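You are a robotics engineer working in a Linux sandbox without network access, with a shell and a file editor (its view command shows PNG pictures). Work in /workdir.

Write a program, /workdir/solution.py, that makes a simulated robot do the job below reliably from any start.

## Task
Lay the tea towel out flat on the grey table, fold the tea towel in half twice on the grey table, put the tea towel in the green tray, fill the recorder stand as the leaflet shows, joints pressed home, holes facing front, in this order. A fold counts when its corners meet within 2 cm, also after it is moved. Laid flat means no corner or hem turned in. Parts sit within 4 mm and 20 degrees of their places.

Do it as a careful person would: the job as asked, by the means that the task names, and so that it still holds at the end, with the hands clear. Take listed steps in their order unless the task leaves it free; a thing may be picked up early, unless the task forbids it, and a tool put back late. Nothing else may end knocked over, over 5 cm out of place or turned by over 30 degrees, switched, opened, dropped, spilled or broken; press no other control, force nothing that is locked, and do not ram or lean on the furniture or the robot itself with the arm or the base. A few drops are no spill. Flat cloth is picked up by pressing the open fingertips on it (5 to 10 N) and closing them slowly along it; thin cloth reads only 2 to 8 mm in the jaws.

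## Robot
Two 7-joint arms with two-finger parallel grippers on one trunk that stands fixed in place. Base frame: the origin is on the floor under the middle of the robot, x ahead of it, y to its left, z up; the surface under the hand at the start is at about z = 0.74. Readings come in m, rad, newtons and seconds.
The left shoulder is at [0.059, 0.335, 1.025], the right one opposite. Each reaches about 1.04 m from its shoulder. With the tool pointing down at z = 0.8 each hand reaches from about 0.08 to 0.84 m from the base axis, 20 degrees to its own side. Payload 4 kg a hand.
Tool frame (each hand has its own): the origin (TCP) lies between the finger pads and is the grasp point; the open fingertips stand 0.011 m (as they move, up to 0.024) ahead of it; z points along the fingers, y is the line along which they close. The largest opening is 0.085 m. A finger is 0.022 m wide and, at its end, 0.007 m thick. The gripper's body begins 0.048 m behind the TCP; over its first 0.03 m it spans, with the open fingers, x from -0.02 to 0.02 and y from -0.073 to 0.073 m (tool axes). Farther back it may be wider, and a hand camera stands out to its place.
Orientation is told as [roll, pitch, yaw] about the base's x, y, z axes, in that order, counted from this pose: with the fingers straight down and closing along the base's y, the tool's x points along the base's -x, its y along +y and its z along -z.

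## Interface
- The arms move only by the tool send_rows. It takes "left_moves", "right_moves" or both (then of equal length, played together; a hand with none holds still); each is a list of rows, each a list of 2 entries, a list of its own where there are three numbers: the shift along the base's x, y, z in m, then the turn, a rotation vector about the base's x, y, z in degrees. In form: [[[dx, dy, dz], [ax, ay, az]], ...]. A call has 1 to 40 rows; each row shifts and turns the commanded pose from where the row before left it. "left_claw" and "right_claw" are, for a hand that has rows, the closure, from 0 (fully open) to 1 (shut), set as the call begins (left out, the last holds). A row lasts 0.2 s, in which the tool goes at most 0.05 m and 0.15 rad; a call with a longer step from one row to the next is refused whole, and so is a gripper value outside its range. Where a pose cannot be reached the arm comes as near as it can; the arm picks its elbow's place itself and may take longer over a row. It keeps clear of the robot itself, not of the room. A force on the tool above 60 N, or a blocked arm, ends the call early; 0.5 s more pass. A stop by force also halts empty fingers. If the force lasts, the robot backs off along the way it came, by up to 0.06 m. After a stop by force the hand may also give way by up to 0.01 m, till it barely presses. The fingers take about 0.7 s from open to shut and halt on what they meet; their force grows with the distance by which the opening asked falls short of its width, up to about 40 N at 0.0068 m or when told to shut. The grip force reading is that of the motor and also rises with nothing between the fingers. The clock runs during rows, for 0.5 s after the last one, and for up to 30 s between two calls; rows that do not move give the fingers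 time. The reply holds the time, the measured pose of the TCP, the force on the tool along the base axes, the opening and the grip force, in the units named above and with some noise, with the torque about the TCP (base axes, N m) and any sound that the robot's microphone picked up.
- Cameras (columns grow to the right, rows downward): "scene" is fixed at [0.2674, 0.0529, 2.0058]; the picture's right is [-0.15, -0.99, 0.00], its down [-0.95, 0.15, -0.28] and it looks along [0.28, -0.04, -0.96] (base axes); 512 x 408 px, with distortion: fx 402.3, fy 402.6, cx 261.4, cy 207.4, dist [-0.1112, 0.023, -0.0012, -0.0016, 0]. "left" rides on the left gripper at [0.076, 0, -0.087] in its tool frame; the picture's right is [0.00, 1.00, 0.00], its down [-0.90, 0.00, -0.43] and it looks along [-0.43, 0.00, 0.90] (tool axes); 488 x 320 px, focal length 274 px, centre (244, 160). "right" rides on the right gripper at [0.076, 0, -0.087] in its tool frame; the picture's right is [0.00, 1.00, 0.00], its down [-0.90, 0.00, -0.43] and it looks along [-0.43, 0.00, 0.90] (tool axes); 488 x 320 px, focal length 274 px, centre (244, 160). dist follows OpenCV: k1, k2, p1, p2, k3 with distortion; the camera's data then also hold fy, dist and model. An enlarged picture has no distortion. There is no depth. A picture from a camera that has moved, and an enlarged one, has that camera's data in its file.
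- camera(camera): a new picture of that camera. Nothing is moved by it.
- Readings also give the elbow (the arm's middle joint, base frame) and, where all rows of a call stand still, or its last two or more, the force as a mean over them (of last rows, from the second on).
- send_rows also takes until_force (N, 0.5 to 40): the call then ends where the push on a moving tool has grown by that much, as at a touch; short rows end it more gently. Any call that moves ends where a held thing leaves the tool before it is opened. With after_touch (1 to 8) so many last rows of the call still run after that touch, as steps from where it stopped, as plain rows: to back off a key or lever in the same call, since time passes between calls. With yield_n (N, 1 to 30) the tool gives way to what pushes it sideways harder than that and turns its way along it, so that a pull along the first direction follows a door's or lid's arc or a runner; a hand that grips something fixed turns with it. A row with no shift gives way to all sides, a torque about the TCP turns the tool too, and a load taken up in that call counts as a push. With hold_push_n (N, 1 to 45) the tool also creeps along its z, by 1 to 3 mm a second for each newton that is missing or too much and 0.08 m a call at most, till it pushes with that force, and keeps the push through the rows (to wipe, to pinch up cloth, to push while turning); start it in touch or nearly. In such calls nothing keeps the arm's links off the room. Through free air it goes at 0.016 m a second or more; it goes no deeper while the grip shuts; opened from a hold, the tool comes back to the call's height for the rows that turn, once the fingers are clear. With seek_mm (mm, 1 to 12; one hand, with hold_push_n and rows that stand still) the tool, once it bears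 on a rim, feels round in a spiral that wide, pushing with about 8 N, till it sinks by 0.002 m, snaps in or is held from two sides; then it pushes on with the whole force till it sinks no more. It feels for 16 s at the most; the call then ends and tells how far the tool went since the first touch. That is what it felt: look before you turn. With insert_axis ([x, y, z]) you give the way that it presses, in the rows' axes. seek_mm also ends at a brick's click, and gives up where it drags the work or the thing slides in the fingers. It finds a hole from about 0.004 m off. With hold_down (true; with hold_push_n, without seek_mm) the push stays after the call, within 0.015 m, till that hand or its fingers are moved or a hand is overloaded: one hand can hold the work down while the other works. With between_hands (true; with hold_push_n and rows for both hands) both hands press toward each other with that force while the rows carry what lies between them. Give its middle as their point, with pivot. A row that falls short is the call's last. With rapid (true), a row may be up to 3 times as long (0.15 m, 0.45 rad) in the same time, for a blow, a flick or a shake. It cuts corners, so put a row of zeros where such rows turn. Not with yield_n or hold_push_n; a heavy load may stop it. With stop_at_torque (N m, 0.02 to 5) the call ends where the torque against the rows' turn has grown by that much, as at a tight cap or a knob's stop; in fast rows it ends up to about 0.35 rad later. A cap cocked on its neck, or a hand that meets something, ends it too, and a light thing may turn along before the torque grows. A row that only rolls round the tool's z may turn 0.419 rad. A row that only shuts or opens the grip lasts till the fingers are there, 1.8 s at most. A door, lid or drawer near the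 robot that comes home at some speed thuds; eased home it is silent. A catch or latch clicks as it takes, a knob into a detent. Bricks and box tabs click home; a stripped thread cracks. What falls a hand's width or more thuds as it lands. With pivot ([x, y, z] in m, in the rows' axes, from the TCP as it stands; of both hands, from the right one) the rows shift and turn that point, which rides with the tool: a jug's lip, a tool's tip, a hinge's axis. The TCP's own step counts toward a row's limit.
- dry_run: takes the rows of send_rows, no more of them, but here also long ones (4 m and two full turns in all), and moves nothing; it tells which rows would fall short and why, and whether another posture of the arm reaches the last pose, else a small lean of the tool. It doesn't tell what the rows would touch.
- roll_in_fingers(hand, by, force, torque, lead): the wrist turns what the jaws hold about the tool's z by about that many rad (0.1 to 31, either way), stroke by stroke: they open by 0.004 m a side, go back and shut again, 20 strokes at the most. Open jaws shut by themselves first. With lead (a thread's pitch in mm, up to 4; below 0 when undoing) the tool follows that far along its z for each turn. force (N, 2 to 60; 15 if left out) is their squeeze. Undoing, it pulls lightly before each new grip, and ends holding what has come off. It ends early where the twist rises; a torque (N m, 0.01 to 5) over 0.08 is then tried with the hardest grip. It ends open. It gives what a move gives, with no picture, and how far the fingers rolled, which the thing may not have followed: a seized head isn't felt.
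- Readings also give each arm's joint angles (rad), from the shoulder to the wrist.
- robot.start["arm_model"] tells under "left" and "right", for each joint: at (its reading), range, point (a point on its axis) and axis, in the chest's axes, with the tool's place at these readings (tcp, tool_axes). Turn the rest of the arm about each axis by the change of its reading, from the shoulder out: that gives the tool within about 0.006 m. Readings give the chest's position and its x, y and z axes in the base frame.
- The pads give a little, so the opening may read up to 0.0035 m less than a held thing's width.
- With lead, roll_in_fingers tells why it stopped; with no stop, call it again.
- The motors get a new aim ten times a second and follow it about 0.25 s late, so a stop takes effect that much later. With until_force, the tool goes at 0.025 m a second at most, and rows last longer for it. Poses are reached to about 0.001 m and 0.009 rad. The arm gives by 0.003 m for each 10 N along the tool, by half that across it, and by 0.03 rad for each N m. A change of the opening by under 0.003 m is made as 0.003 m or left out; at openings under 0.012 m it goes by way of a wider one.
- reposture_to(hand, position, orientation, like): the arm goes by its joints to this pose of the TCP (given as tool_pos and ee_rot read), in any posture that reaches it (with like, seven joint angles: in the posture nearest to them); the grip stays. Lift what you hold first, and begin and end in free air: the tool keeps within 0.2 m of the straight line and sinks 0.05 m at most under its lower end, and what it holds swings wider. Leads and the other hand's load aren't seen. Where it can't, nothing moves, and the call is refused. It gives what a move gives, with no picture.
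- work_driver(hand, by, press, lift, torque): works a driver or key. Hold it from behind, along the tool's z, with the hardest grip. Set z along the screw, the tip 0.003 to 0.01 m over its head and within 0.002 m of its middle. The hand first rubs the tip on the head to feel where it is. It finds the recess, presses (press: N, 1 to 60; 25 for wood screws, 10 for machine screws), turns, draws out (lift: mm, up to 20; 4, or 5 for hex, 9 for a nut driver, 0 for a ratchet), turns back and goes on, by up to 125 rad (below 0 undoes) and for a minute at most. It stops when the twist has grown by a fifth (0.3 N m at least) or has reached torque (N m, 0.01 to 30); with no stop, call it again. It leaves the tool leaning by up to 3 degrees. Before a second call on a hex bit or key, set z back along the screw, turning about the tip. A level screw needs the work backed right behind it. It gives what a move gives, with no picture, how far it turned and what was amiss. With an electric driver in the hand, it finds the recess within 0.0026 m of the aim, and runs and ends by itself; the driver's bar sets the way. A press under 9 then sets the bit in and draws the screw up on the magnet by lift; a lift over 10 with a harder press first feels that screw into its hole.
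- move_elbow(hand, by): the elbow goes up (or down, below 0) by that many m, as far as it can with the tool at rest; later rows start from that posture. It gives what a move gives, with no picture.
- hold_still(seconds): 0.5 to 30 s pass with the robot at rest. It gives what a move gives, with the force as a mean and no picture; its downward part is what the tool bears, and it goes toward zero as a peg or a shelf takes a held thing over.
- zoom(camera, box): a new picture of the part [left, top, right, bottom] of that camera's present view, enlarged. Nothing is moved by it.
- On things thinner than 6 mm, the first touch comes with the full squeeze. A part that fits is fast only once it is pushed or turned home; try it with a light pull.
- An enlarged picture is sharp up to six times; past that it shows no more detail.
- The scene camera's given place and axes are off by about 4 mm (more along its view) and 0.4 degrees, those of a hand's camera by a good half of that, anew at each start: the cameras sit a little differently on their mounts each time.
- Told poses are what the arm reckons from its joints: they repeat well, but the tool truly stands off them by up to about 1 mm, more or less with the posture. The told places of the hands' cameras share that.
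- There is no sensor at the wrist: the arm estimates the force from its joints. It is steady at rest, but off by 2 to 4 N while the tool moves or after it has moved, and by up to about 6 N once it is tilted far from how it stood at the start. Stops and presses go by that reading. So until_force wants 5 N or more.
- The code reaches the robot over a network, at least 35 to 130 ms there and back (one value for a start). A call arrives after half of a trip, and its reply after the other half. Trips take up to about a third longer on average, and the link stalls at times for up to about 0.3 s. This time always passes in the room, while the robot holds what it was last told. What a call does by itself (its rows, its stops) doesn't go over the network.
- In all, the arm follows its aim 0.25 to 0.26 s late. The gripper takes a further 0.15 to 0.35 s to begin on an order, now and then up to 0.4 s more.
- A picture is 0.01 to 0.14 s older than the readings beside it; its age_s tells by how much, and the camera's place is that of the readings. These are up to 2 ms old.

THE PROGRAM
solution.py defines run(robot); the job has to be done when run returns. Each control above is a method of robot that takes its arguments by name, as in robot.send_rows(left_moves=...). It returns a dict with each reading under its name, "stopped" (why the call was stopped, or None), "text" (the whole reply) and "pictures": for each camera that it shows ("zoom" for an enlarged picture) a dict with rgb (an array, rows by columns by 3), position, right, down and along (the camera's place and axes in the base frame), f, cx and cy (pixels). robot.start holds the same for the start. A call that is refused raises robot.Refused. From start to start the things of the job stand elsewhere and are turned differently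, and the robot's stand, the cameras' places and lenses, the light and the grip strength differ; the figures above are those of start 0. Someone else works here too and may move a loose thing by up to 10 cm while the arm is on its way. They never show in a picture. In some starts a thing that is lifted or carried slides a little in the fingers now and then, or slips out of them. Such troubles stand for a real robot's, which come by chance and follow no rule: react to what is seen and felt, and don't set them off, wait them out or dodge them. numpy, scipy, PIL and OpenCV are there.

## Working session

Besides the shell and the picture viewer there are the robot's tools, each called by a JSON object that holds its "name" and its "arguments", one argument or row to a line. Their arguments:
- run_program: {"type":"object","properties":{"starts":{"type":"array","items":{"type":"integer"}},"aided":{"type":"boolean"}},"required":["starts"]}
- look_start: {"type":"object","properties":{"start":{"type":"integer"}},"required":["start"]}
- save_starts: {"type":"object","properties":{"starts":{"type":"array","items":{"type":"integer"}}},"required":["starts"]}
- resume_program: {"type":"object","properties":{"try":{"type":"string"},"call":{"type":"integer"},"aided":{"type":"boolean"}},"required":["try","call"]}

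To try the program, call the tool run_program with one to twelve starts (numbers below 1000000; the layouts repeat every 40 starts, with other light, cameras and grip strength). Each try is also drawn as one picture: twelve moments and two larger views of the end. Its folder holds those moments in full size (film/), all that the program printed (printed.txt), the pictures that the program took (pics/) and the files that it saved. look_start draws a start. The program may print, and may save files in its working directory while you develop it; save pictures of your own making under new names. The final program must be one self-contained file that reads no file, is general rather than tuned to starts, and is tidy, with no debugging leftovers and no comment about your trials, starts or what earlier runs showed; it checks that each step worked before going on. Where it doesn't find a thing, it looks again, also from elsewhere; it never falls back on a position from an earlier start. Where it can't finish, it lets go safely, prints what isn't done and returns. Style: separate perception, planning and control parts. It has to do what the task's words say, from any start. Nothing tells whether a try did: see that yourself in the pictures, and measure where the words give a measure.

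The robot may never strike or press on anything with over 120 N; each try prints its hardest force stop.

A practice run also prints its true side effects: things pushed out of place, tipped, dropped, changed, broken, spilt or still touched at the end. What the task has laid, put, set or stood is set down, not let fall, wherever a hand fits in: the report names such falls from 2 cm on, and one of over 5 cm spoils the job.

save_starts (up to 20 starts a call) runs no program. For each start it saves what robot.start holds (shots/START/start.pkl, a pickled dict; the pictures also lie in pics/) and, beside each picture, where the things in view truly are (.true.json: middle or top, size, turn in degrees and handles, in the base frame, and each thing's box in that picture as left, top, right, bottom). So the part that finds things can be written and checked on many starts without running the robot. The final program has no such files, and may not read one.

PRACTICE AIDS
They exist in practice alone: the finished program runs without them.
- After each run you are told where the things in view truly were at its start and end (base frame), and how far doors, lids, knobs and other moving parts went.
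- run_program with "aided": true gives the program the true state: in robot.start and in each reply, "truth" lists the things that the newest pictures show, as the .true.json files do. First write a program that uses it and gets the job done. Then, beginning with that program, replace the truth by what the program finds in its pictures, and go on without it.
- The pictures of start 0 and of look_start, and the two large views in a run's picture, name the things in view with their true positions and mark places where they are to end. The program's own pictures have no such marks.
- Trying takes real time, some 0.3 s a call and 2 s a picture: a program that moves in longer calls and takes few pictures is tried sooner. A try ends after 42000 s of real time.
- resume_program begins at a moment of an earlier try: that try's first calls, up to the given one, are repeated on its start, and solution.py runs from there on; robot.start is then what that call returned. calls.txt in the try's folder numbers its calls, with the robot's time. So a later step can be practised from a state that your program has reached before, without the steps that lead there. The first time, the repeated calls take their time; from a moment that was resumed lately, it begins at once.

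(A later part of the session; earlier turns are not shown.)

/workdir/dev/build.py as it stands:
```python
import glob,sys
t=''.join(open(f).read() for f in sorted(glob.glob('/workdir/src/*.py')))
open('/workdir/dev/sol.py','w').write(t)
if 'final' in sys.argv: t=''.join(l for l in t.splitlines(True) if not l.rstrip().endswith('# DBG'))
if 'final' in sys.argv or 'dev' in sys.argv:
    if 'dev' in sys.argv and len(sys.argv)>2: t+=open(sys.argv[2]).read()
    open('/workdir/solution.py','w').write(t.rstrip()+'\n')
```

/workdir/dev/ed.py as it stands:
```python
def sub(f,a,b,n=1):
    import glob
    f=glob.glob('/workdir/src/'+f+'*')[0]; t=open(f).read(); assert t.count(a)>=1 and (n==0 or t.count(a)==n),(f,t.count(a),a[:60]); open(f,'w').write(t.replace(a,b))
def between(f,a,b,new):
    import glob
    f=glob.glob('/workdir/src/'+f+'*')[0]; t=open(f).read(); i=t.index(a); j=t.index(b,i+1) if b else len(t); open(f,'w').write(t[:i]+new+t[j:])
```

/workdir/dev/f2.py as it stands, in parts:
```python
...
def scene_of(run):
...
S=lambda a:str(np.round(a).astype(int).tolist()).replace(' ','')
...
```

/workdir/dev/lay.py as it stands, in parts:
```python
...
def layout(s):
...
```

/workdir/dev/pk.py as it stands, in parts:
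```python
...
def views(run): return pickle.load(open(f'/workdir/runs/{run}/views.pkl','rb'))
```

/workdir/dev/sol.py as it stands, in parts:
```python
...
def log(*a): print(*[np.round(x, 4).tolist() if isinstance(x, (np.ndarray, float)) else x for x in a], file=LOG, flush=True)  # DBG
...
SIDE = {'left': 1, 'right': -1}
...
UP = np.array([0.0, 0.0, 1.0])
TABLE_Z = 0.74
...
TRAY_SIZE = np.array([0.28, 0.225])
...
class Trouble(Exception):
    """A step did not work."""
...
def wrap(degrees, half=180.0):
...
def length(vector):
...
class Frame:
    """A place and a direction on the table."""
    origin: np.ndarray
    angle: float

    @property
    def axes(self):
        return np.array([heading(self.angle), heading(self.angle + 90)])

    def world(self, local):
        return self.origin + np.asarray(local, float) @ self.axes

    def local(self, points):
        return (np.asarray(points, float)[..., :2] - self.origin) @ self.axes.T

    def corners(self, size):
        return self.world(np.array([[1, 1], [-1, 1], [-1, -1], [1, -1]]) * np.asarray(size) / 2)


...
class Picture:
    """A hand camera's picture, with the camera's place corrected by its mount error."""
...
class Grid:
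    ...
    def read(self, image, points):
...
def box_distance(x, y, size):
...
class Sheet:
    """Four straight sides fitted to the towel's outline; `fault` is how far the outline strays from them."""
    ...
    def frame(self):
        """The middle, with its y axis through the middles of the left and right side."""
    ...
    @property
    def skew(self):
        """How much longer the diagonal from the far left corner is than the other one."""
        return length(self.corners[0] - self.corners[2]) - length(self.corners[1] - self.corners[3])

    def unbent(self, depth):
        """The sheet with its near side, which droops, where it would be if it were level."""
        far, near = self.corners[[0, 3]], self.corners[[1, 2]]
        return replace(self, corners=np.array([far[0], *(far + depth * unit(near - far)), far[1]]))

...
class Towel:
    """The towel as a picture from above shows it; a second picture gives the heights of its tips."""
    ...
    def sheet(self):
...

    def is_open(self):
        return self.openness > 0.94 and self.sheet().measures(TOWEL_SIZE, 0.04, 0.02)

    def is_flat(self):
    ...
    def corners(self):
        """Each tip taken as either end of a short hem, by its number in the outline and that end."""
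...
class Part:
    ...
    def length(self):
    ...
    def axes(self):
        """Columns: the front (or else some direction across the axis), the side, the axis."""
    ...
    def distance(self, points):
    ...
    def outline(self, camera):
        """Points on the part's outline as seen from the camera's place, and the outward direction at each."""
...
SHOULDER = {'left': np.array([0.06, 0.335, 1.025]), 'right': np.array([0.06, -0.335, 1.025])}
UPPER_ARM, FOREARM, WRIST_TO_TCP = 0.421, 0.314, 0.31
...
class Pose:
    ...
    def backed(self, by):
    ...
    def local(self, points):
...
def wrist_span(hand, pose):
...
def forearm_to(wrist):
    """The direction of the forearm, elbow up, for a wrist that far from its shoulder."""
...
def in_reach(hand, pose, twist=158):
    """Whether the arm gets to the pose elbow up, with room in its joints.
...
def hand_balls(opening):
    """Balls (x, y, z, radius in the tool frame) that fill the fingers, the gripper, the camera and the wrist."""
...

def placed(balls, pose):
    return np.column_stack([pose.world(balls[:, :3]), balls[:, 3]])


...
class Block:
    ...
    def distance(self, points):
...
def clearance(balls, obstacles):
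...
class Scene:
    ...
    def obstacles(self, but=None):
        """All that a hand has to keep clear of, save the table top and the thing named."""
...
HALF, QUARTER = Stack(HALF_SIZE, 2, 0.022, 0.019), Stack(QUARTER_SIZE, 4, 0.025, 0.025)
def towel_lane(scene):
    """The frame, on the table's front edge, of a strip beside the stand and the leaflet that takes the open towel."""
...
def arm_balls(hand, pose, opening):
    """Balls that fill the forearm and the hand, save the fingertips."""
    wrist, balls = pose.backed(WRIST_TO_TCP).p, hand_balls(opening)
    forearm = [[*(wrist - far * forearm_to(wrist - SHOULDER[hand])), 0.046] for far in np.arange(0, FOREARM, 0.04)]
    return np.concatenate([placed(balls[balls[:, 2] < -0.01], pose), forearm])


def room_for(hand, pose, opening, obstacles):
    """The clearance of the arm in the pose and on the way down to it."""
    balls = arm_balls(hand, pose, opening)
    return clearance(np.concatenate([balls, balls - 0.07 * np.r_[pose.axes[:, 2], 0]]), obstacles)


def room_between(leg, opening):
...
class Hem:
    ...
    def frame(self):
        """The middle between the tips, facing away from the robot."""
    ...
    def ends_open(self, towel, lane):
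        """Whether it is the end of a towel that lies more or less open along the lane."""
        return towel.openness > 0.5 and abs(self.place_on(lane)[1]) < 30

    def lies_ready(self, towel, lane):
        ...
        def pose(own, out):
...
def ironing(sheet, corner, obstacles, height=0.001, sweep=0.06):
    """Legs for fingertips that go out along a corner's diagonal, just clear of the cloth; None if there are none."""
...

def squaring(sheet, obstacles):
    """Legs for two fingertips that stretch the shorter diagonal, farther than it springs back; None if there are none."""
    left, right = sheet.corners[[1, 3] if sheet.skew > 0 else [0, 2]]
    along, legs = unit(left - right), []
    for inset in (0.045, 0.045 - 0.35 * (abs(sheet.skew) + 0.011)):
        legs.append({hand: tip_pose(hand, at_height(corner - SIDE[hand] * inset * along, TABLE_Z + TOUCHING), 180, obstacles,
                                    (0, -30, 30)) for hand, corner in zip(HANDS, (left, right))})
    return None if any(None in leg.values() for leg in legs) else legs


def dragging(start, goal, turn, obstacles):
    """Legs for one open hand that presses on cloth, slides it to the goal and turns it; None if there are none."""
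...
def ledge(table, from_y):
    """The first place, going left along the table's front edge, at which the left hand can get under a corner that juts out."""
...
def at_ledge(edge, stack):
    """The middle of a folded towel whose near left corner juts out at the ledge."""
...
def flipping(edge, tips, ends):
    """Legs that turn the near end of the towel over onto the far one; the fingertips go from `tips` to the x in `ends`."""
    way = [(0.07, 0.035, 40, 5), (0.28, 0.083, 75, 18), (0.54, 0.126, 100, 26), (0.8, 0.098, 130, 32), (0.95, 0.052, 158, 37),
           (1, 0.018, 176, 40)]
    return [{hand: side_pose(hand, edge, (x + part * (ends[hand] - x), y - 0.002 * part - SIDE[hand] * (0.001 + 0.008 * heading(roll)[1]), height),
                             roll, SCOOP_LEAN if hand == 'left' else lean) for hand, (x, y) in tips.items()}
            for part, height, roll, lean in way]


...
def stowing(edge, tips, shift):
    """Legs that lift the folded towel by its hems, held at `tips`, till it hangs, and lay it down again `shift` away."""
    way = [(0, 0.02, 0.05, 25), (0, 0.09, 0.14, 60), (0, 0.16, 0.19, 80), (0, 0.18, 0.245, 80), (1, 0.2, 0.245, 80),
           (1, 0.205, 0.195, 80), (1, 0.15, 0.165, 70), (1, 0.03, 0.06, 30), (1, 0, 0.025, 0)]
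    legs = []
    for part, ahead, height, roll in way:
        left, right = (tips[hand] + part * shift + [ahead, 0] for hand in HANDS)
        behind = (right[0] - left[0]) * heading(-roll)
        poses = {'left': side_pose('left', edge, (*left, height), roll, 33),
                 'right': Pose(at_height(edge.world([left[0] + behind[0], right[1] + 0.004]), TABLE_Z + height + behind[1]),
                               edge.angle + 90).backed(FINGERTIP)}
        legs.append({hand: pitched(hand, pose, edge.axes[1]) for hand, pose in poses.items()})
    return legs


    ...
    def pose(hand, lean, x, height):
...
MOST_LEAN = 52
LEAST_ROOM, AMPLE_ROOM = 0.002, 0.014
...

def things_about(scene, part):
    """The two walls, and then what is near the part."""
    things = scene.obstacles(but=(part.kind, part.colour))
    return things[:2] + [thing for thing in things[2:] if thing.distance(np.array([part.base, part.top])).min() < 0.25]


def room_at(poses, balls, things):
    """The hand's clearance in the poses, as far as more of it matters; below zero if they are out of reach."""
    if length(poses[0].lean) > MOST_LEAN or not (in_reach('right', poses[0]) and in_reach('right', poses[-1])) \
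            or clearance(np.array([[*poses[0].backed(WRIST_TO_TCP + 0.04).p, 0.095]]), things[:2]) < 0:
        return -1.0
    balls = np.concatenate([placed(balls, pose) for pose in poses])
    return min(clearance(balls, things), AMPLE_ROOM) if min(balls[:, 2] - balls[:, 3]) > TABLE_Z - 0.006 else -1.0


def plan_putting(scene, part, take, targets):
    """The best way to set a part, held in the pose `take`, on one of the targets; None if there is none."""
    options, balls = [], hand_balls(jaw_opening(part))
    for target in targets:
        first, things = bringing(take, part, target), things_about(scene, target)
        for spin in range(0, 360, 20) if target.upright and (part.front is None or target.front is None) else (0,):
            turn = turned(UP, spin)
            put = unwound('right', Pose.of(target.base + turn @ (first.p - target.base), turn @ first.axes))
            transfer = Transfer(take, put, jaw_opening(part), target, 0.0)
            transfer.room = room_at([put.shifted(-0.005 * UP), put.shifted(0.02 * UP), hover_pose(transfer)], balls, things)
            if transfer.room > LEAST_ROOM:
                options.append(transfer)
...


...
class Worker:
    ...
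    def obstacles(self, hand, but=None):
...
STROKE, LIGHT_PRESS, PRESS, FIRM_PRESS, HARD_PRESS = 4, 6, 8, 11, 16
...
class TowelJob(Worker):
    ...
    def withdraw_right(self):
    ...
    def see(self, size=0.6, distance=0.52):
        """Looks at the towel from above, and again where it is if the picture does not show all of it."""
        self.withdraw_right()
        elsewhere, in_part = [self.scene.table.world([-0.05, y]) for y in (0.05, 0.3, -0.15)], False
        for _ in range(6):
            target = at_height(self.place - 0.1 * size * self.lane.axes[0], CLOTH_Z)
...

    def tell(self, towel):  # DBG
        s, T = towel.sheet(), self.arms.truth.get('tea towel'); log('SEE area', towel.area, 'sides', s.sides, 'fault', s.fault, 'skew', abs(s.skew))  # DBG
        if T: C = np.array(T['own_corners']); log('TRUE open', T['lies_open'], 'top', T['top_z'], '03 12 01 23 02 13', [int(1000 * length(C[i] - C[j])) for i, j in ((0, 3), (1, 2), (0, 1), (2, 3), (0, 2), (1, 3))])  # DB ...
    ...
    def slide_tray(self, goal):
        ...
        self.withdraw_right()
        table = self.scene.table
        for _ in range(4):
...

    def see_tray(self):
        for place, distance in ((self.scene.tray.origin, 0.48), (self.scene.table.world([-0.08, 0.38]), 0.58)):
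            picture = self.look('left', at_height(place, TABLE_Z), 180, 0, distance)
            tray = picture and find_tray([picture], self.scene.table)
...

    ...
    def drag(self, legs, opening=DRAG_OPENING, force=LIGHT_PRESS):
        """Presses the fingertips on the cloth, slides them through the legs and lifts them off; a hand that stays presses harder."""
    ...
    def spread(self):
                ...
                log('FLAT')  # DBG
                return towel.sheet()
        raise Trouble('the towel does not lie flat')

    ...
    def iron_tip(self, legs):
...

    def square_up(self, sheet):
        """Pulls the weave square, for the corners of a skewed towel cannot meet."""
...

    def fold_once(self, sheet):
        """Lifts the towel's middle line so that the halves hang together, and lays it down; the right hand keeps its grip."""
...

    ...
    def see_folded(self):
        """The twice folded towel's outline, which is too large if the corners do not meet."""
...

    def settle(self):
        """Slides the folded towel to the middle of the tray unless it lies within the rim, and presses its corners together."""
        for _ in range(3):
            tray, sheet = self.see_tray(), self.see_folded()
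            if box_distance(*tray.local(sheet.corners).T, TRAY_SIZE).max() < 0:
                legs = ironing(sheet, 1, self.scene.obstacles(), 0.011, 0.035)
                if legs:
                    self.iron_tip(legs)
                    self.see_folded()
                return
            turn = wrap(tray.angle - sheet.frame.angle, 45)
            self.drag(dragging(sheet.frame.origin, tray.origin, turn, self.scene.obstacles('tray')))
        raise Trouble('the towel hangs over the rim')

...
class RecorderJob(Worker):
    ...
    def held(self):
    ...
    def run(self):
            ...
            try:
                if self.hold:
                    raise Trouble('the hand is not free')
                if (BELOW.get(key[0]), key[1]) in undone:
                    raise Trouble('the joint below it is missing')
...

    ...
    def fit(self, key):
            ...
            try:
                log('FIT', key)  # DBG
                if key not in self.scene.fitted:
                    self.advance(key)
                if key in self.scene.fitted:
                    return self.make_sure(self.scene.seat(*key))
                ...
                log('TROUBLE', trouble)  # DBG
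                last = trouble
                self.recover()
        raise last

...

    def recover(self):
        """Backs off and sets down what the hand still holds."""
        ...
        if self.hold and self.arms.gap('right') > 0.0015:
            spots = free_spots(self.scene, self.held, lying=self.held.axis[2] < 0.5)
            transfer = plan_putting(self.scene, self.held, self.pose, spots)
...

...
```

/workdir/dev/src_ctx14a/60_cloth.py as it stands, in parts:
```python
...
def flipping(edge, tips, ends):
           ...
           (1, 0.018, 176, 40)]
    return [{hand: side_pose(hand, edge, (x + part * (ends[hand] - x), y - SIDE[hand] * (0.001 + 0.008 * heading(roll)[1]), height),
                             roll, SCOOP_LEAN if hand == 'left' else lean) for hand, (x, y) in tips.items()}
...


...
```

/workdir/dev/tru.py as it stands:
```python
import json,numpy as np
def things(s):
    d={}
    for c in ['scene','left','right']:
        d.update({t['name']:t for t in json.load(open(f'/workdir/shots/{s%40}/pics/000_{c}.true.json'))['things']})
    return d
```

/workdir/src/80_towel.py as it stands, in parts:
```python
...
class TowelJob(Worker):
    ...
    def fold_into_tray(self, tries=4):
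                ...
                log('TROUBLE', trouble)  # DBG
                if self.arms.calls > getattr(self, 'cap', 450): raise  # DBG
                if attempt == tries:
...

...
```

```bash
cd /workdir/dev && cat > f15.py <<'E'
"""flat views: fitted vs tip vs true corners"""
from f2 import *
from pk import *
rows=[];cache=[]
for run in sorted(sum((glob.glob(f'/workdir/runs/{p}*') for p in sys.argv[1:]),[])):
    run=run.split('/')[-1]; L=open(f'/workdir/runs/{run}/log.txt').read().splitlines(); V=None
    for l in L:
        if l.strip().startswith('#'): n=int(l.split()[0][1:])
        if l.startswith('SEE') and float(l.split()[2])>.109:
            V=V or {v['call']:v for v in views(run)}; v=V.get(n+1)
            if not v: continue
            lane=towel_lane(scene_of(run)); T=v['truth']['tea towel']; tw=Towel([Picture(v,v['mount'],v['grey'])],Frame(np.array(T['centre'][:2]),lane.angle))
            if not tw.is_flat(): continue
            s=tw.sheet(); C=np.array(T['own_corners']); C=C[[np.linalg.norm(C[:,:2]-c,axis=1).argmin() for c in s.corners]]; F=s.frame
            tips=tw.outline[np.argmax(F.local(tw.outline)@np.sign(F.local(s.corners)).T,0)]
            t=Sheet(C[:,:2],0); p=Sheet(tips,0)
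            rows.append([s.skew,p.skew,t.skew,*(F.local(C)-F.local(s.corners)).ravel()])
            print(run[4:],n+1,S(1000*np.array(rows[-1][:3])),S(1000*(F.local(C)-F.local(s.corners))),S(1000*(C[:,2]-.74)),S(1000*(s.sides-t.sides)))
R=1000*np.array(rows); print((R[:,0]-R[:,2]).mean(),(R[:,0]-R[:,2]).std(),(R[:,1]-R[:,2]).mean(),(R[:,1]-R[:,2]).std(),R[:,3:].mean(0).round(1))
E
python f15.py 093 094 095 096
```

```text
start46 88 [-2,-6,-8] [[3,0],[-2,1],[-1,4],[5,-1]] [1,1,2,1] [-1,-4,3,-6]
start52 88 [-6,-7,-11] [[4,-2],[-3,2],[-2,2],[3,-3]] [3,1,4,1] [-1,-6,1,-6]
start65 173 [-6,-10,-14] [[2,0],[-2,0],[2,-3],[5,-8]] [8,1,6,1] [-9,-3,-3,-3]
start65 184 [3,-2,-8] [[2,0],[-3,1],[1,-1],[5,-8]] [9,1,6,1] [-8,-5,-2,-4]
start102 107 [-6,-5,-10] [[2,1],[0,2],[1,3],[1,-1]] [8,1,1,1] [-1,-2,1,0]
start110 157 [-4,-4,-7] [[0,0],[1,-2],[-2,4],[7,2]] [6,5,6,1] [2,1,6,-9]
start114 99 [-9,-7,-9] [[4,2],[-2,2],[0,4],[3,6]] [6,1,5,3] [4,-6,1,-3]
start114 108 [1,2,0] [[2,2],[-3,4],[-2,2],[2,3]] [6,1,4,4] [0,-5,-1,-4]
start117 287 [5,5,-2] [[-3,-3],[1,1],[0,3],[6,4]] [16,1,2,1] [7,4,2,-6]
start82 99 [-2,-7,-13] [[1,-1],[-3,3],[-1,3],[7,-1]] [14,1,1,4] [0,-4,0,-8]
start88 306 [-4,-7,-8] [[-1,-2],[-1,-1],[0,6],[-1,3]] [1,1,1,3] [4,0,7,1]
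start91 93 [-8,-10,-12] [[3,1],[0,3],[1,1],[3,-2]] [2,1,4,1] [-3,-3,-2,-2]
start91 102 [3,-1,-3] [[3,1],[-3,3],[-1,2],[3,-3]] [2,1,3,1] [-4,-6,-1,-4]
start93 173 [1,-4,-13] [[-6,-9],[-2,0],[-3,1],[5,1]] [17,1,3,1] [9,4,1,-9]
start97 168 [-13,-15,-25] [[-6,-8],[1,4],[-4,-1],[4,-2]] [14,3,6,1] [6,6,-5,-8]
start97 180 [4,0,-10] [[-5,-10],[0,6],[-3,-1],[4,-2]] [13,3,6,1] [8,5,-7,-7]
start122 226 [-6,-1,-13] [[-3,-3],[0,2],[-2,8],[2,3]] [19,1,7,1] [6,3,6,-4]
start122 235 [-3,3,-9] [[-3,-2],[0,1],[-1,3],[2,3]] [19,1,6,1] [5,3,2,-3]
start122 244 [-3,2,-9] [[-3,-2],[0,1],[-1,3],[2,4]] [19,1,6,1] [6,2,2,-3]
start123 147 [-11,-17,-17] [[3,1],[0,5],[0,3],[5,-1]] [2,1,1,1] [-1,-3,-2,-5]
start123 158 [-10,-15,-15] [[3,1],[0,5],[-2,2],[5,-1]] [2,1,1,1] [-1,-4,-3,-6]
start123 170 [-1,-4,-6] [[4,2],[-1,6],[-1,2],[5,-1]] [3,1,1,1] [-3,-5,-4,-7]
start125 172 [-7,-18,-25] [[-7,-12],[0,1],[4,1],[2,1]] [10,1,2,1] [13,7,0,2]
start125 179 [-8,-11,-15] [[0,-5],[1,0],[4,0],[3,1]] [9,1,2,1] [7,0,0,1]
start125 189 [1,-3,-9] [[0,-6],[-2,1],[2,0],[2,1]] [9,1,2,1] [7,-2,-1,0]
start128 186 [-5,3,3] [[-1,6],[-2,-3],[0,-1],[-2,3]] [1,1,5,1] [-2,-1,3,2]
start128 197 [-8,-2,-4] [[0,6],[-3,-3],[0,-1],[2,3]] [1,1,5,1] [-3,-3,2,-2]
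start128 209 [2,4,2] [[1,4],[-3,-2],[0,0],[3,2]] [1,1,4,1] [-1,-4,1,-3]
start150 291 [-6,-4,-10] [[2,1],[4,5],[-2,4],[7,1]] [9,1,5,1] [0,2,-1,-9]
start150 301 [0,1,-5] [[1,0],[4,5],[-3,7],[6,0]] [9,1,5,1] [0,2,2,-9]
start152 322 [-1,-4,-6] [[1,-3],[3,-3],[3,2],[6,1]] [1,1,8,1] [4,2,5,-3]
start152 329 [-1,-4,-6] [[1,-3],[2,-3],[3,2],[6,1]] [1,1,8,1] [4,0,5,-3]
start154 129 [2,6,1] [[3,-1],[-4,-5],[2,-1],[2,1]] [8,1,4,1] [2,-7,4,0]
start154 138 [2,5,1] [[3,-1],[-4,-5],[2,-1],[2,1]] [8,1,4,1] [2,-7,5,0]
start157 185 [-3,2,-7] [[-6,-5],[0,1],[-2,2],[-4,2]] [18,3,1,1] [7,5,1,1]
start41 100 [3,7,1] [[-1,1],[-1,3],[2,3],[-2,4]] [3,1,3,1] [3,0,0,4]
start41 111 [4,4,-1] [[-1,2],[-1,4],[2,3],[1,3]] [3,1,3,1] [2,0,0,1]
start44 112 [-12,-11,-15] [[1,2],[-2,0],[0,0],[0,-5]] [3,1,7,1] [-7,-3,0,0]
start44 125 [3,2,-3] [[1,2],[-4,2],[-1,0],[1,-3]] [5,1,4,1] [-6,-5,-2,-2]
start47 90 [-9,-9,-12] [[2,-3],[-2,1],[-2,1],[-3,-6]] [6,1,4,1] [-3,-4,0,1]
start47 100 [0,-3,-5] [[1,-3],[-3,2],[-1,2],[-1,-3]] [6,1,3,1] [0,-5,0,0]
start47 581 [2,-2,-6] [[1,-2],[-1,-6],[4,6],[4,-1]] [2,1,11,1] [1,-2,13,0]
start47 588 [1,0,-7] [[1,-2],[-1,-6],[4,6],[4,-1]] [2,1,11,1] [1,-2,11,0]
start47 600 [1,-1,-7] [[1,-2],[-1,-6],[4,6],[3,-1]] [2,1,11,1] [1,-2,11,1]
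5.381140536711019 4.543523491061448 4.708455156274924 3.064062046050197 [ 0.2 -1.3 -1.   0.7  0.1  2.1  2.8  0.1]
```

```bash
cd /workdir && cp -r src dev/src_ctx17a && python - <<'E'
import sys; sys.path.insert(0,'dev')
from ed import *
# skew from the tips
between('30','    @property\n    def skew','    def unbent','')
sub('30','''    def is_open(self):''','''    def skew(self):
        """How much longer the diagonal from the far left tip is than the other; its tips curl up, and so seem farther out."""
        tips = self.outline[np.argmax(self.sheet().frame.local(self.outline) @ [[1, -1, -1, 1], [1, 1, -1, -1]], 0)]
        return length(tips[0] - tips[2]) - length(tips[1] - tips[3]) - 0.004

    def is_open(self):''')
sub('60','def squaring(sheet, obstacles):','def squaring(towel, obstacles):')
sub('60','''    left, right = sheet.corners[[1, 3] if sheet.skew > 0 else [0, 2]]''','''    skew = towel.skew()
    left, right = towel.sheet().corners[[1, 3] if skew > 0 else [0, 2]]''')
sub('60','abs(sheet.skew) + 0.011','abs(skew) + 0.01')
sub('60','y - 0.002 * part - SIDE','y - SIDE')
between('80','    def square_up','    def fold_once','''    def square_up(self, towel):
        """Pulls the weave square, for the corners of a skewed towel cannot meet."""
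        for _ in range(3):
            legs = abs(towel.skew()) > 0.006 and squaring(towel, self.scene.obstacles())
            if legs:
                self.drag(legs, 0, FIRM_PRESS)
                towel = self.see()
        return towel.sheet()

''')
sub('80','''                return towel.sheet()
        raise Trouble('the towel does not lie flat')''','''                return towel
        raise Trouble('the towel does not lie flat')''')
sub('80',"'skew', abs(s.skew))","'skew', towel.skew())")
# tray
sub('80','''        self.withdraw_right()
        table = self.scene.table''','''        table = self.scene.table''')
sub('80','''    def see_tray(self):
''','''    def see_tray(self):
        self.withdraw_right()
''')
between('80','    def settle','    def nip','''    def settle(self):
        """Slides the folded towel to the middle of the tray unless it lies within the rim, and presses its corners together."""
        for _ in range(3):
            tray, sheet = self.see_tray(), self.see(0.34, 0.48).sheet()
            if box_distance(*tray.local(sheet.corners).T, TRAY_SIZE).max() < 0:
                for legs in filter(None, (ironing(sheet, corner, self.scene.obstacles('tray'), 0.011, 0.035) for corner in (0, 1))):
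                    self.iron_tip(legs)
                return self.see_folded()
            turn = wrap(tray.angle - sheet.frame.angle, 45)
            self.drag(dragging(sheet.frame.origin, tray.origin, turn, self.scene.obstacles('tray')))
        raise Trouble('the towel hangs over the rim')

''')
sub('60','(1, 0.205, 0.195, 80), (1, 0.15, 0.165, 70), (1, 0.03, 0.06, 30), (1, 0, 0.025, 0)]','(1, 0.205, 0.2, 80), (1, 0.125, 0.17, 70), (1, 0.065, 0.13, 55), (1, 0.022, 0.075, 30), (1, 0, 0.025, 0)]')
# forearm
sub('50','''def placed(balls, pose):''','''def forearm_balls(hand, pose, swing=0.0):
    """Balls that fill the forearm, and the room that it takes if the elbow swings aside by that much."""
    wrist = pose.backed(WRIST_TO_TCP).p
    return np.array([[*(wrist - far * forearm_to(wrist - SHOULDER[hand])), 0.046 + swing * far / FOREARM]
                     for far in np.arange(0, FOREARM, 0.04)])


def placed(balls, pose):''')
between('60','''    wrist, balls = pose.backed''','def room_for','''    balls = hand_balls(opening)
    return np.concatenate([placed(balls[balls[:, 2] < -0.01], pose), forearm_balls(hand, pose)])


''')
between('65','def things_about','def plan_putting','''def things_about(scene, part):
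    """The two walls, and then what is near the part or reaches up to the arm."""
    things, places = scene.obstacles(but=(part.kind, part.colour)), np.array([part.base, part.top, part.base + 0.7 * UP])
    return things[:2] + [thing for thing in things[2:] if (thing.distance(places) < [0.25, 0.25, 0.6]).any()]


def room_at(poses, balls, things):
    """The hand's clearance in the poses, as far as more of it matters; below zero if the arm cannot get there."""
    if length(poses[0].lean) > MOST_LEAN or not (in_reach('right', poses[0]) and in_reach('right', poses[-1])) \\
            or clearance(np.array([[*poses[0].backed(WRIST_TO_TCP + 0.04).p, 0.095]]), things[:2]) < 0 \\
            or clearance(forearm_balls('right', poses[0], 0.08), things[2:]) < 0.012:
        return -1.0
    balls = np.concatenate([placed(balls, pose) for pose in poses])
    return min(clearance(balls, things), AMPLE_ROOM) if min(balls[:, 2] - balls[:, 3]) > TABLE_Z - 0.006 else -1.0


''')
sub('90','''                if self.hold:
                    raise Trouble('the hand is not free')
''','')
sub('90','''                log('FIT', key)  # DBG
''','''                log('FIT', key)  # DBG
                if self.hold:
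                    self.recover(lying=True)
''')
sub('90','''                last = trouble
                self.recover()''','''                last = trouble
                with contextlib.suppress(Trouble):
                    self.recover()''')
sub('90','def recover(self):','def recover(self, lying=False):')
sub('90','lying=self.held.axis[2] < 0.5)','lying or self.held.axis[2] < 0.5)')
E
python dev/build.py; grep -n "skew" src/*.py | cut -c1-140; ls dev/*.py | tr '\n' ' '; cat dev/lay.py
```

```text
src/30_towel.py:97:    def skew(self):
src/60_cloth.py:156:        """How far along the lane it lies, and how far askew."""
src/60_cloth.py:262:    skew = towel.skew()
src/60_cloth.py:263:    left, right = towel.sheet().corners[[1, 3] if skew > 0 else [0, 2]]
src/60_cloth.py:265:    for inset in (0.045, 0.045 - 0.35 * (abs(skew) + 0.01)):
src/80_towel.py:78:        s, T = towel.sheet(), self.arms.truth.get('tea towel'); log('SEE area', towel.area, 'sides', s.sides, 'fault', s.
src/80_towel.py:235:        x, askew = hem.place_on(lane)
src/80_towel.py:245:        legs, turn = hem.straightening(goal, obstacles), np.clip(askew, -20, 35) - askew
src/80_towel.py:246:        if legs and -50 < askew < 100 and (opened or shifted or hem.has_room(goal)):
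src/80_towel.py:320:        """Pulls the weave square, for the corners of a skewed towel cannot meet."""
src/80_towel.py:322:            legs = abs(towel.skew()) > 0.006 and squaring(towel, self.scene.obstacles())
dev/base.py dev/build.py dev/cam.py dev/ctl.py dev/ed.py dev/f10.py dev/f11.py dev/f12.py dev/f13.py dev/f14.py dev/f15.py dev/f2.py dev/f3.py dev/f4.py dev/f5.py dev/f6.py dev/f7.py dev/f8.py dev/f9.py dev/heaps.py dev/heaps2.py dev/hv.py dev/kin.py dev/lay.py dev/lay2.py dev/m.py dev/mo.py dev/mont.py dev/pk.py dev/r1.py dev/rl.py dev/rq.py dev/rs.py dev/sol.py dev/sol_091.py dev/sp.py dev/sv.py dev/t1.py dev/t10.py dev/t11.py dev/t12.py dev/t13.py dev/t14.py dev/t15.py dev/t16.py dev/t17.py dev/t18.py dev/t19.py dev/t2.py dev/t20.py dev/t21.py dev/t22.py dev/t23.py dev/t24.py dev/t25.py dev/t26.py dev/t27.py dev/t28.py dev/t29.py dev/t3.py dev/t30.py dev/t31.py dev/t32.py dev/t33.py dev/t34.py dev/t4.py dev/t5.py dev/t6.py dev/t7.py dev/t8.py dev/t9.py dev/tow.py dev/tq.py dev/tr.py dev/tru.py dev/ts.py dev/v.py dev/vl.py dev/x1.py dev/x2.py dev/x3.py dev/x4.py dev/x4_transfer.py dev/x5.py dev/x6.py dev/x7.py dev/xr.py dev/z.py import sys,glob; sys.path.insert(0,'/workdir/dev')
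import sol; from sol import *
from tru import things
sol.log=lambda *a:None
def layout(s):
    st=[f for f in sorted(glob.glob('/workdir/runs/*/state.pkl')) if int(f.split('start')[1].split('/')[0])%40==s and int(f.split('/')[3][:3])>=90]
    if st: return Scene(*[Frame(*f) for f in pickle.load(open(st[-1],'rb'))[2]])
    T=things(s); F=lambda n,a=90:Frame(np.array((T[n].get('centre') or T[n]['top'])[:2]),wrap(T[n]['yaw']+a))
    lf=[n for n in T if 'leaf' in n]
    if not {'grey table','recorder stand','drying board'}<=set(T) or not lf: return None
    return Scene(F('grey table'),Frame(np.array([.6,.35]),0),F(lf[0]),F('recorder stand'),F('drying board'))
if __name__=='__main__':
  for s in range(40):
    sc=layout(s)
    if not sc: print(s,'-',end=' | '); continue
    T=sc.table; lane=towel_lane(sc); b=lane.local(tray_berth(T).origin)
    ys=[T.local(f.corners(z))[:,1].max() for f,z in ((sc.stand,STAND_SIZE),(sc.leaflet,LEAFLET_SIZE+.02),(sc.board,BOARD_SIZE+.08))]
    print(s,'x%d a%d'%(100*lane.origin[0],T.angle),'slb'[np.argmax(ys)],'y%d'%(100*T.local(lane.origin)[1]),'tray %d gap %d'%(100*(b[0]-.14),100*(b[1]-.1125-.146)),end=' | ' if s%3<2 else '\n')
```

```bash
cd /workdir/dev && head -40 t33.py; echo ......; head -30 t34.py; echo .....; head -30 t9.py
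```

```text
"""offline recorder planning on all layouts, with random drops"""
import sys,time,glob; sys.path.insert(0,'/workdir/dev')
import sol; from sol import *
from tru import things
sol.log=lambda *a:None
def scene_of(s):
    T=things(s); F=lambda n:Frame(np.array((T[n].get('centre') or T[n]['top'])[:2]),T[n]['yaw']+90)
    st=[f for f in glob.glob('/workdir/runs/09*/state.pkl') if int(f.split('start')[1].split('/')[0])%40==s]
    if st: sc=Scene(*[Frame(*f) for f in pickle.load(open(st[-1],'rb'))[2]])
    else:
        if not {'grey table','recorder stand','drying board'}<=set(T): return None
        T.setdefault('towel tray',dict(top=[.6,.35],yaw=-90))
        tb=F('grey table'); sc=Scene(tb,F('towel tray'),F('leaflet') if 'leaflet' in T else Frame(tb.world([.2,-.345]),tb.angle),F('recorder stand'),F('drying board'))
    for k,c in LEAFLET_ORDER:
        t=T.get('cleaning rod' if k=='rod' else f'{c} {k} joint')
        if not t: continue
        ax=UP if t['tilt']<30 else at_height(heading(t['yaw']),0.); p=Part(k,c,np.zeros(3),ax); p.base=np.array(t['centre'])-ax*p.length/2
        if p.upright and k!='rod': p.front=at_height(heading(t['yaw']-90),0.)
        sc.loose[k,c]=p
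    return sc
def solve(sc,key,rng):
    o=''
    for _ in range(10):
        p=sc.loose[key]; tr=plan_next_move(sc,p,180)
        if tr is None:
            apart={k:p.distance(q.base[None])[0] for k,q in sc.loose.items() if q is not p}
            if min(apart.values(),default=1)>.12: return o+'X'
            p=sc.loose[min(apart,key=apart.get)]; tr=plan_next_move(sc,p,180,to_seat=False); o+='n'
            if tr is None: return o+'X'
        if tr.seats: return o+('.' if tr.put.axes[2,0]>-.25 else ',')
        o+='u' if tr.target.upright else 'l'
        sc.loose[p.kind,p.colour]=replace(tr.target,front=at_height(heading(rng.uniform(0,360)),0.) if tr.target.upright and p.kind!='rod' else None)
    return o+'X'
def drop(sc,key,rng):
    p=sc.loose[key]; seat=sc.seat(*key)
    while True:
        c=p.base[:2]+rng.uniform(.2,1)*(seat.base-p.base)[:2]+rng.normal(0,.04,2); ax=at_height(heading(rng.uniform(0,360)),0.)
        z=max(sc.support(c+t*ax[:2]*p.length) for t in (-.3,0,.3))
        q=Part(*key,at_height(c,z+PROFILES[key[0]][1].max())-ax*p.length/2,ax); h=np.linspace(0,q.length,20)
        if clearance(np.c_[q.at(h),q.radius(h)],sc.obstacles(key))>-.001 and box_distance(*sc.table.local(c),TABLE_SIZE)<-.02: sc.loose[key]=q; return q
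......
from t19 import *
import sol
o=sol.tip_pose
def tp(*a,**k):
    r=o(*a,**k); print(a[0],np.round(a[1],3),round(a[2]),r, r is None and o(*a[:3],(),*a[4:])); return r
for c,sc,lane,tw,C in states('095_start140'):
    if c==50:
        h=short_hems(tw,lane)[1]; sol.tip_pose=tp; print(sc.stand)
        x,askew=h.place_on(lane); goal=Frame(lane.world([np.clip(x+.03,.28,hem_line(lane)),0]),lane.angle)
        print(bool(h.straightening(goal,sc.obstacles()))); break
.....
import sys; sys.path.insert(0,'/workdir/dev')
from sol import *
for r in ['029_start62','029_start76','029_start79']:
    sc=pickle.load(open(f'/tmp/scene_{r}.pkl','rb'))
    for key in LEAFLET_ORDER:
        p=sc.loose[key]
        while not p.upright:
            t=time.time(); tr=plan_next_move(sc,p,180); print(r,p,tr and (tr.take,tr.put,tr.target,round(tr.room,4)),round(time.time()-t,1))
            if not tr: break
            p=sc.loose[key]=tr.target
        sc.loose.pop(key); sc.fitted.append(key)
```

```bash
cd /workdir/dev && sed -n 41,70p t33.py; cat > t35.py <<'E'
"""stow legs and tray ironing in all layouts"""
from lay import *
for s in range(40):
    sc=layout(s)
    if not sc: continue
    lane=towel_lane(sc); ly=sc.table.local(lane.origin)[1]; edge=ledge(sc.table,ly+.035); place=at_ledge(edge,QUARTER); sc.tray=Frame(place+.26*edge.axes[0],edge.angle)
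    legs=stowing(edge,{'left':np.array([-.008,-.025]),'right':np.array([0,-.13])},np.array([.26,0]))
    sh=Sheet(sc.tray.corners([.195,.146]),0)
    ir=[ironing(sh,c,sc.obstacles('tray'),.011,.035) for c in (0,1)]
    tb=np.array([[*p,TABLE_Z+.02,0] for a,b in zip(sc.tray.corners(TRAY_SIZE),np.roll(sc.tray.corners(TRAY_SIZE),1,0)) for p in np.linspace(a,b,20)])
    print(s,'span %.2f'%min(wrist_span(h,p) for l in legs for h,p in l.items()),'btw %d'%(1000*min(room_between(l,0) for l in legs)),[i and round(length(i[1]['left'].lean)) for i in ir],'tray %d'%(1000*clearance(tb,sc.obstacles('tray')[3:])),end=' | ' if s%3<2 else '\n')
E
python t35.py
```

```text
if __name__=='__main__':
  mode=sys.argv[1]
  for s in range(int(sys.argv[2]),int(sys.argv[3])):
    sc=scene_of(s); rng=np.random.default_rng(s); t=time.time()
    if sc is None: continue
    o=[]; bad=LEAFLET_ORDER[0 if mode=='rod' else rng.integers(1,10)]
    for key in LEAFLET_ORDER:
        if key in sc.loose:
            if mode=='all': o.append(solve(sc,key,rng))
            elif key==bad: q=drop(sc,key,rng); o.append(key[0]+':'+solve(sc,key,rng)); o+=[str(sc.stand.local(q.middle).round(3)),'%.0f'%wrap(bearing(q.axis)-sc.stand.angle),'z%.3f'%q.base[2]]*('X' in o[-1]); break
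            sc.loose.pop(key)
        sc.fitted.append(key)
        if mode=='all':
            try: assert pressing(sc,sc.seat(*key),180)
            except (Trouble,AssertionError): o[-1]+='P'
    print(s,''.join(o) if mode=='all' else ' '.join(o),'%.0fs'%(time.time()-t),end=' | ',flush=True)
0 span 0.37 btw 41 [12, 0] tray 40 | 1 span 0.34 btw 41 [12, 0] tray 29 | 2 span 0.30 btw 41 [2, 0] tray 145
3 span 0.29 btw 41 [0, 0] tray 133 | 4 span 0.29 btw 41 [0, 0] tray 88 | 5 span 0.39 btw 41 [22, 0] tray 36
6 span 0.29 btw 41 [0, 0] tray 210 | 7 span 0.37 btw 41 [18, 0] tray 73 | 8 span 0.37 btw 41 [14, 0] tray 36
9 span 0.29 btw 41 [0, 0] tray 140 | 11 span 0.29 btw 41 [0, 0] tray 46
12 span 0.29 btw 41 [0, 0] tray 82 | 13 span 0.29 btw 41 [0, 0] tray 176 | 15 span 0.31 btw 41 [0, 0] tray 65 | 17 span 0.42 btw 41 [26, 0] tray 50
20 span 0.29 btw 41 [0, 0] tray 142
21 span 0.30 btw 41 [4, 0] tray 128 | 22 span 0.29 btw 41 [0, 0] tray 115 | 23 span 0.37 btw 41 [14, 0] tray 55
25 span 0.29 btw 41 [0, 0] tray 145 | 26 span 0.30 btw 41 [4, 0] tray 36
28 span 0.30 btw 41 [2, 0] tray 96 | 30 span 0.41 btw 41 [22, 0] tray 36 | 31 span 0.29 btw 41 [0, 0] tray 192 | 32 span 0.40 btw 41 [22, 0] tray 35
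34 span 0.31 btw 41 [6, 0] tray 110 | 35 span 0.39 btw 41 [24, 0] tray 89
37 span 0.41 btw 42 [20, 0] tray 40 | 38 span 0.30 btw 41 [2, 0] tray 128
```

```bash
cd /workdir/dev && (timeout 500 python t33.py all 0 20 > /tmp/a.txt 2>&1 & timeout 500 python t33.py all 20 40 > /tmp/b.txt 2>&1; wait; cat /tmp/a.txt /tmp/b.txt); cd ..; python dev/build.py dev; cat > dev/chk.py <<'E'
import builtins,sys,dis,types,importlib.util
src=open('/workdir/solution.py').read()
sp=importlib.util.spec_from_file_location('s','/workdir/solution.py'); m=importlib.util.module_from_spec(sp); sys.modules['s']=m; sp.loader.exec_module(m)
def walk(c):
    for i in dis.get_instructions(c):
        if i.opname=='LOAD_GLOBAL' and not hasattr(m,i.argval) and not hasattr(builtins,i.argval): print('undefined',i.argval,c.co_name)
    for k in c.co_consts:
        if isinstance(k,types.CodeType): walk(k)
walk(compile(src,'s','exec')); print('ok')
E
python dev/chk.py
```

```text
0 .......... 6s | 1 .......... 5s | 2 .......... 5s | 3 .......... 6s | 4 .......... 5s | 5 .......... 5s | 6 .......... 5s | 7 .......... 5s | 8 .......... 5s | 9 .......... 5s | 10 .......... 5s | 11 .......... 5s | 12 .......... 5s | 13 .......lu... 8s | 14 .......lu... 9s | 15 .......... 5s | 17 .......... 5s | 18 .......... 6s | 19 .......lu... 8s | 20 ......... 4s | 21 .......... 5s | 22 .......lu... 8s | 23 ......... 5s | 24 .......... 5s | 25 ......... 5s | 26 .......... 5s | 28 .......... 5s | 29 .......lu... 9s | 30 .......... 5s | 31 .......... 6s | 32 .......... 5s | 33 .......... 5s | 34 .......... 6s | 35 .......... 5s | 36 ..lu........ 8s | 37 .......lu... 9s | 38 .......... 6s | 39 ........lu.. 7s | ok
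```

```bash
cd /workdir && sed -i "s/getattr(self, 'cap', 450)/getattr(self, 'cap', 350)/" src/80_towel.py && python dev/build.py dev && python dev/chk.py
```

```text
ok
```

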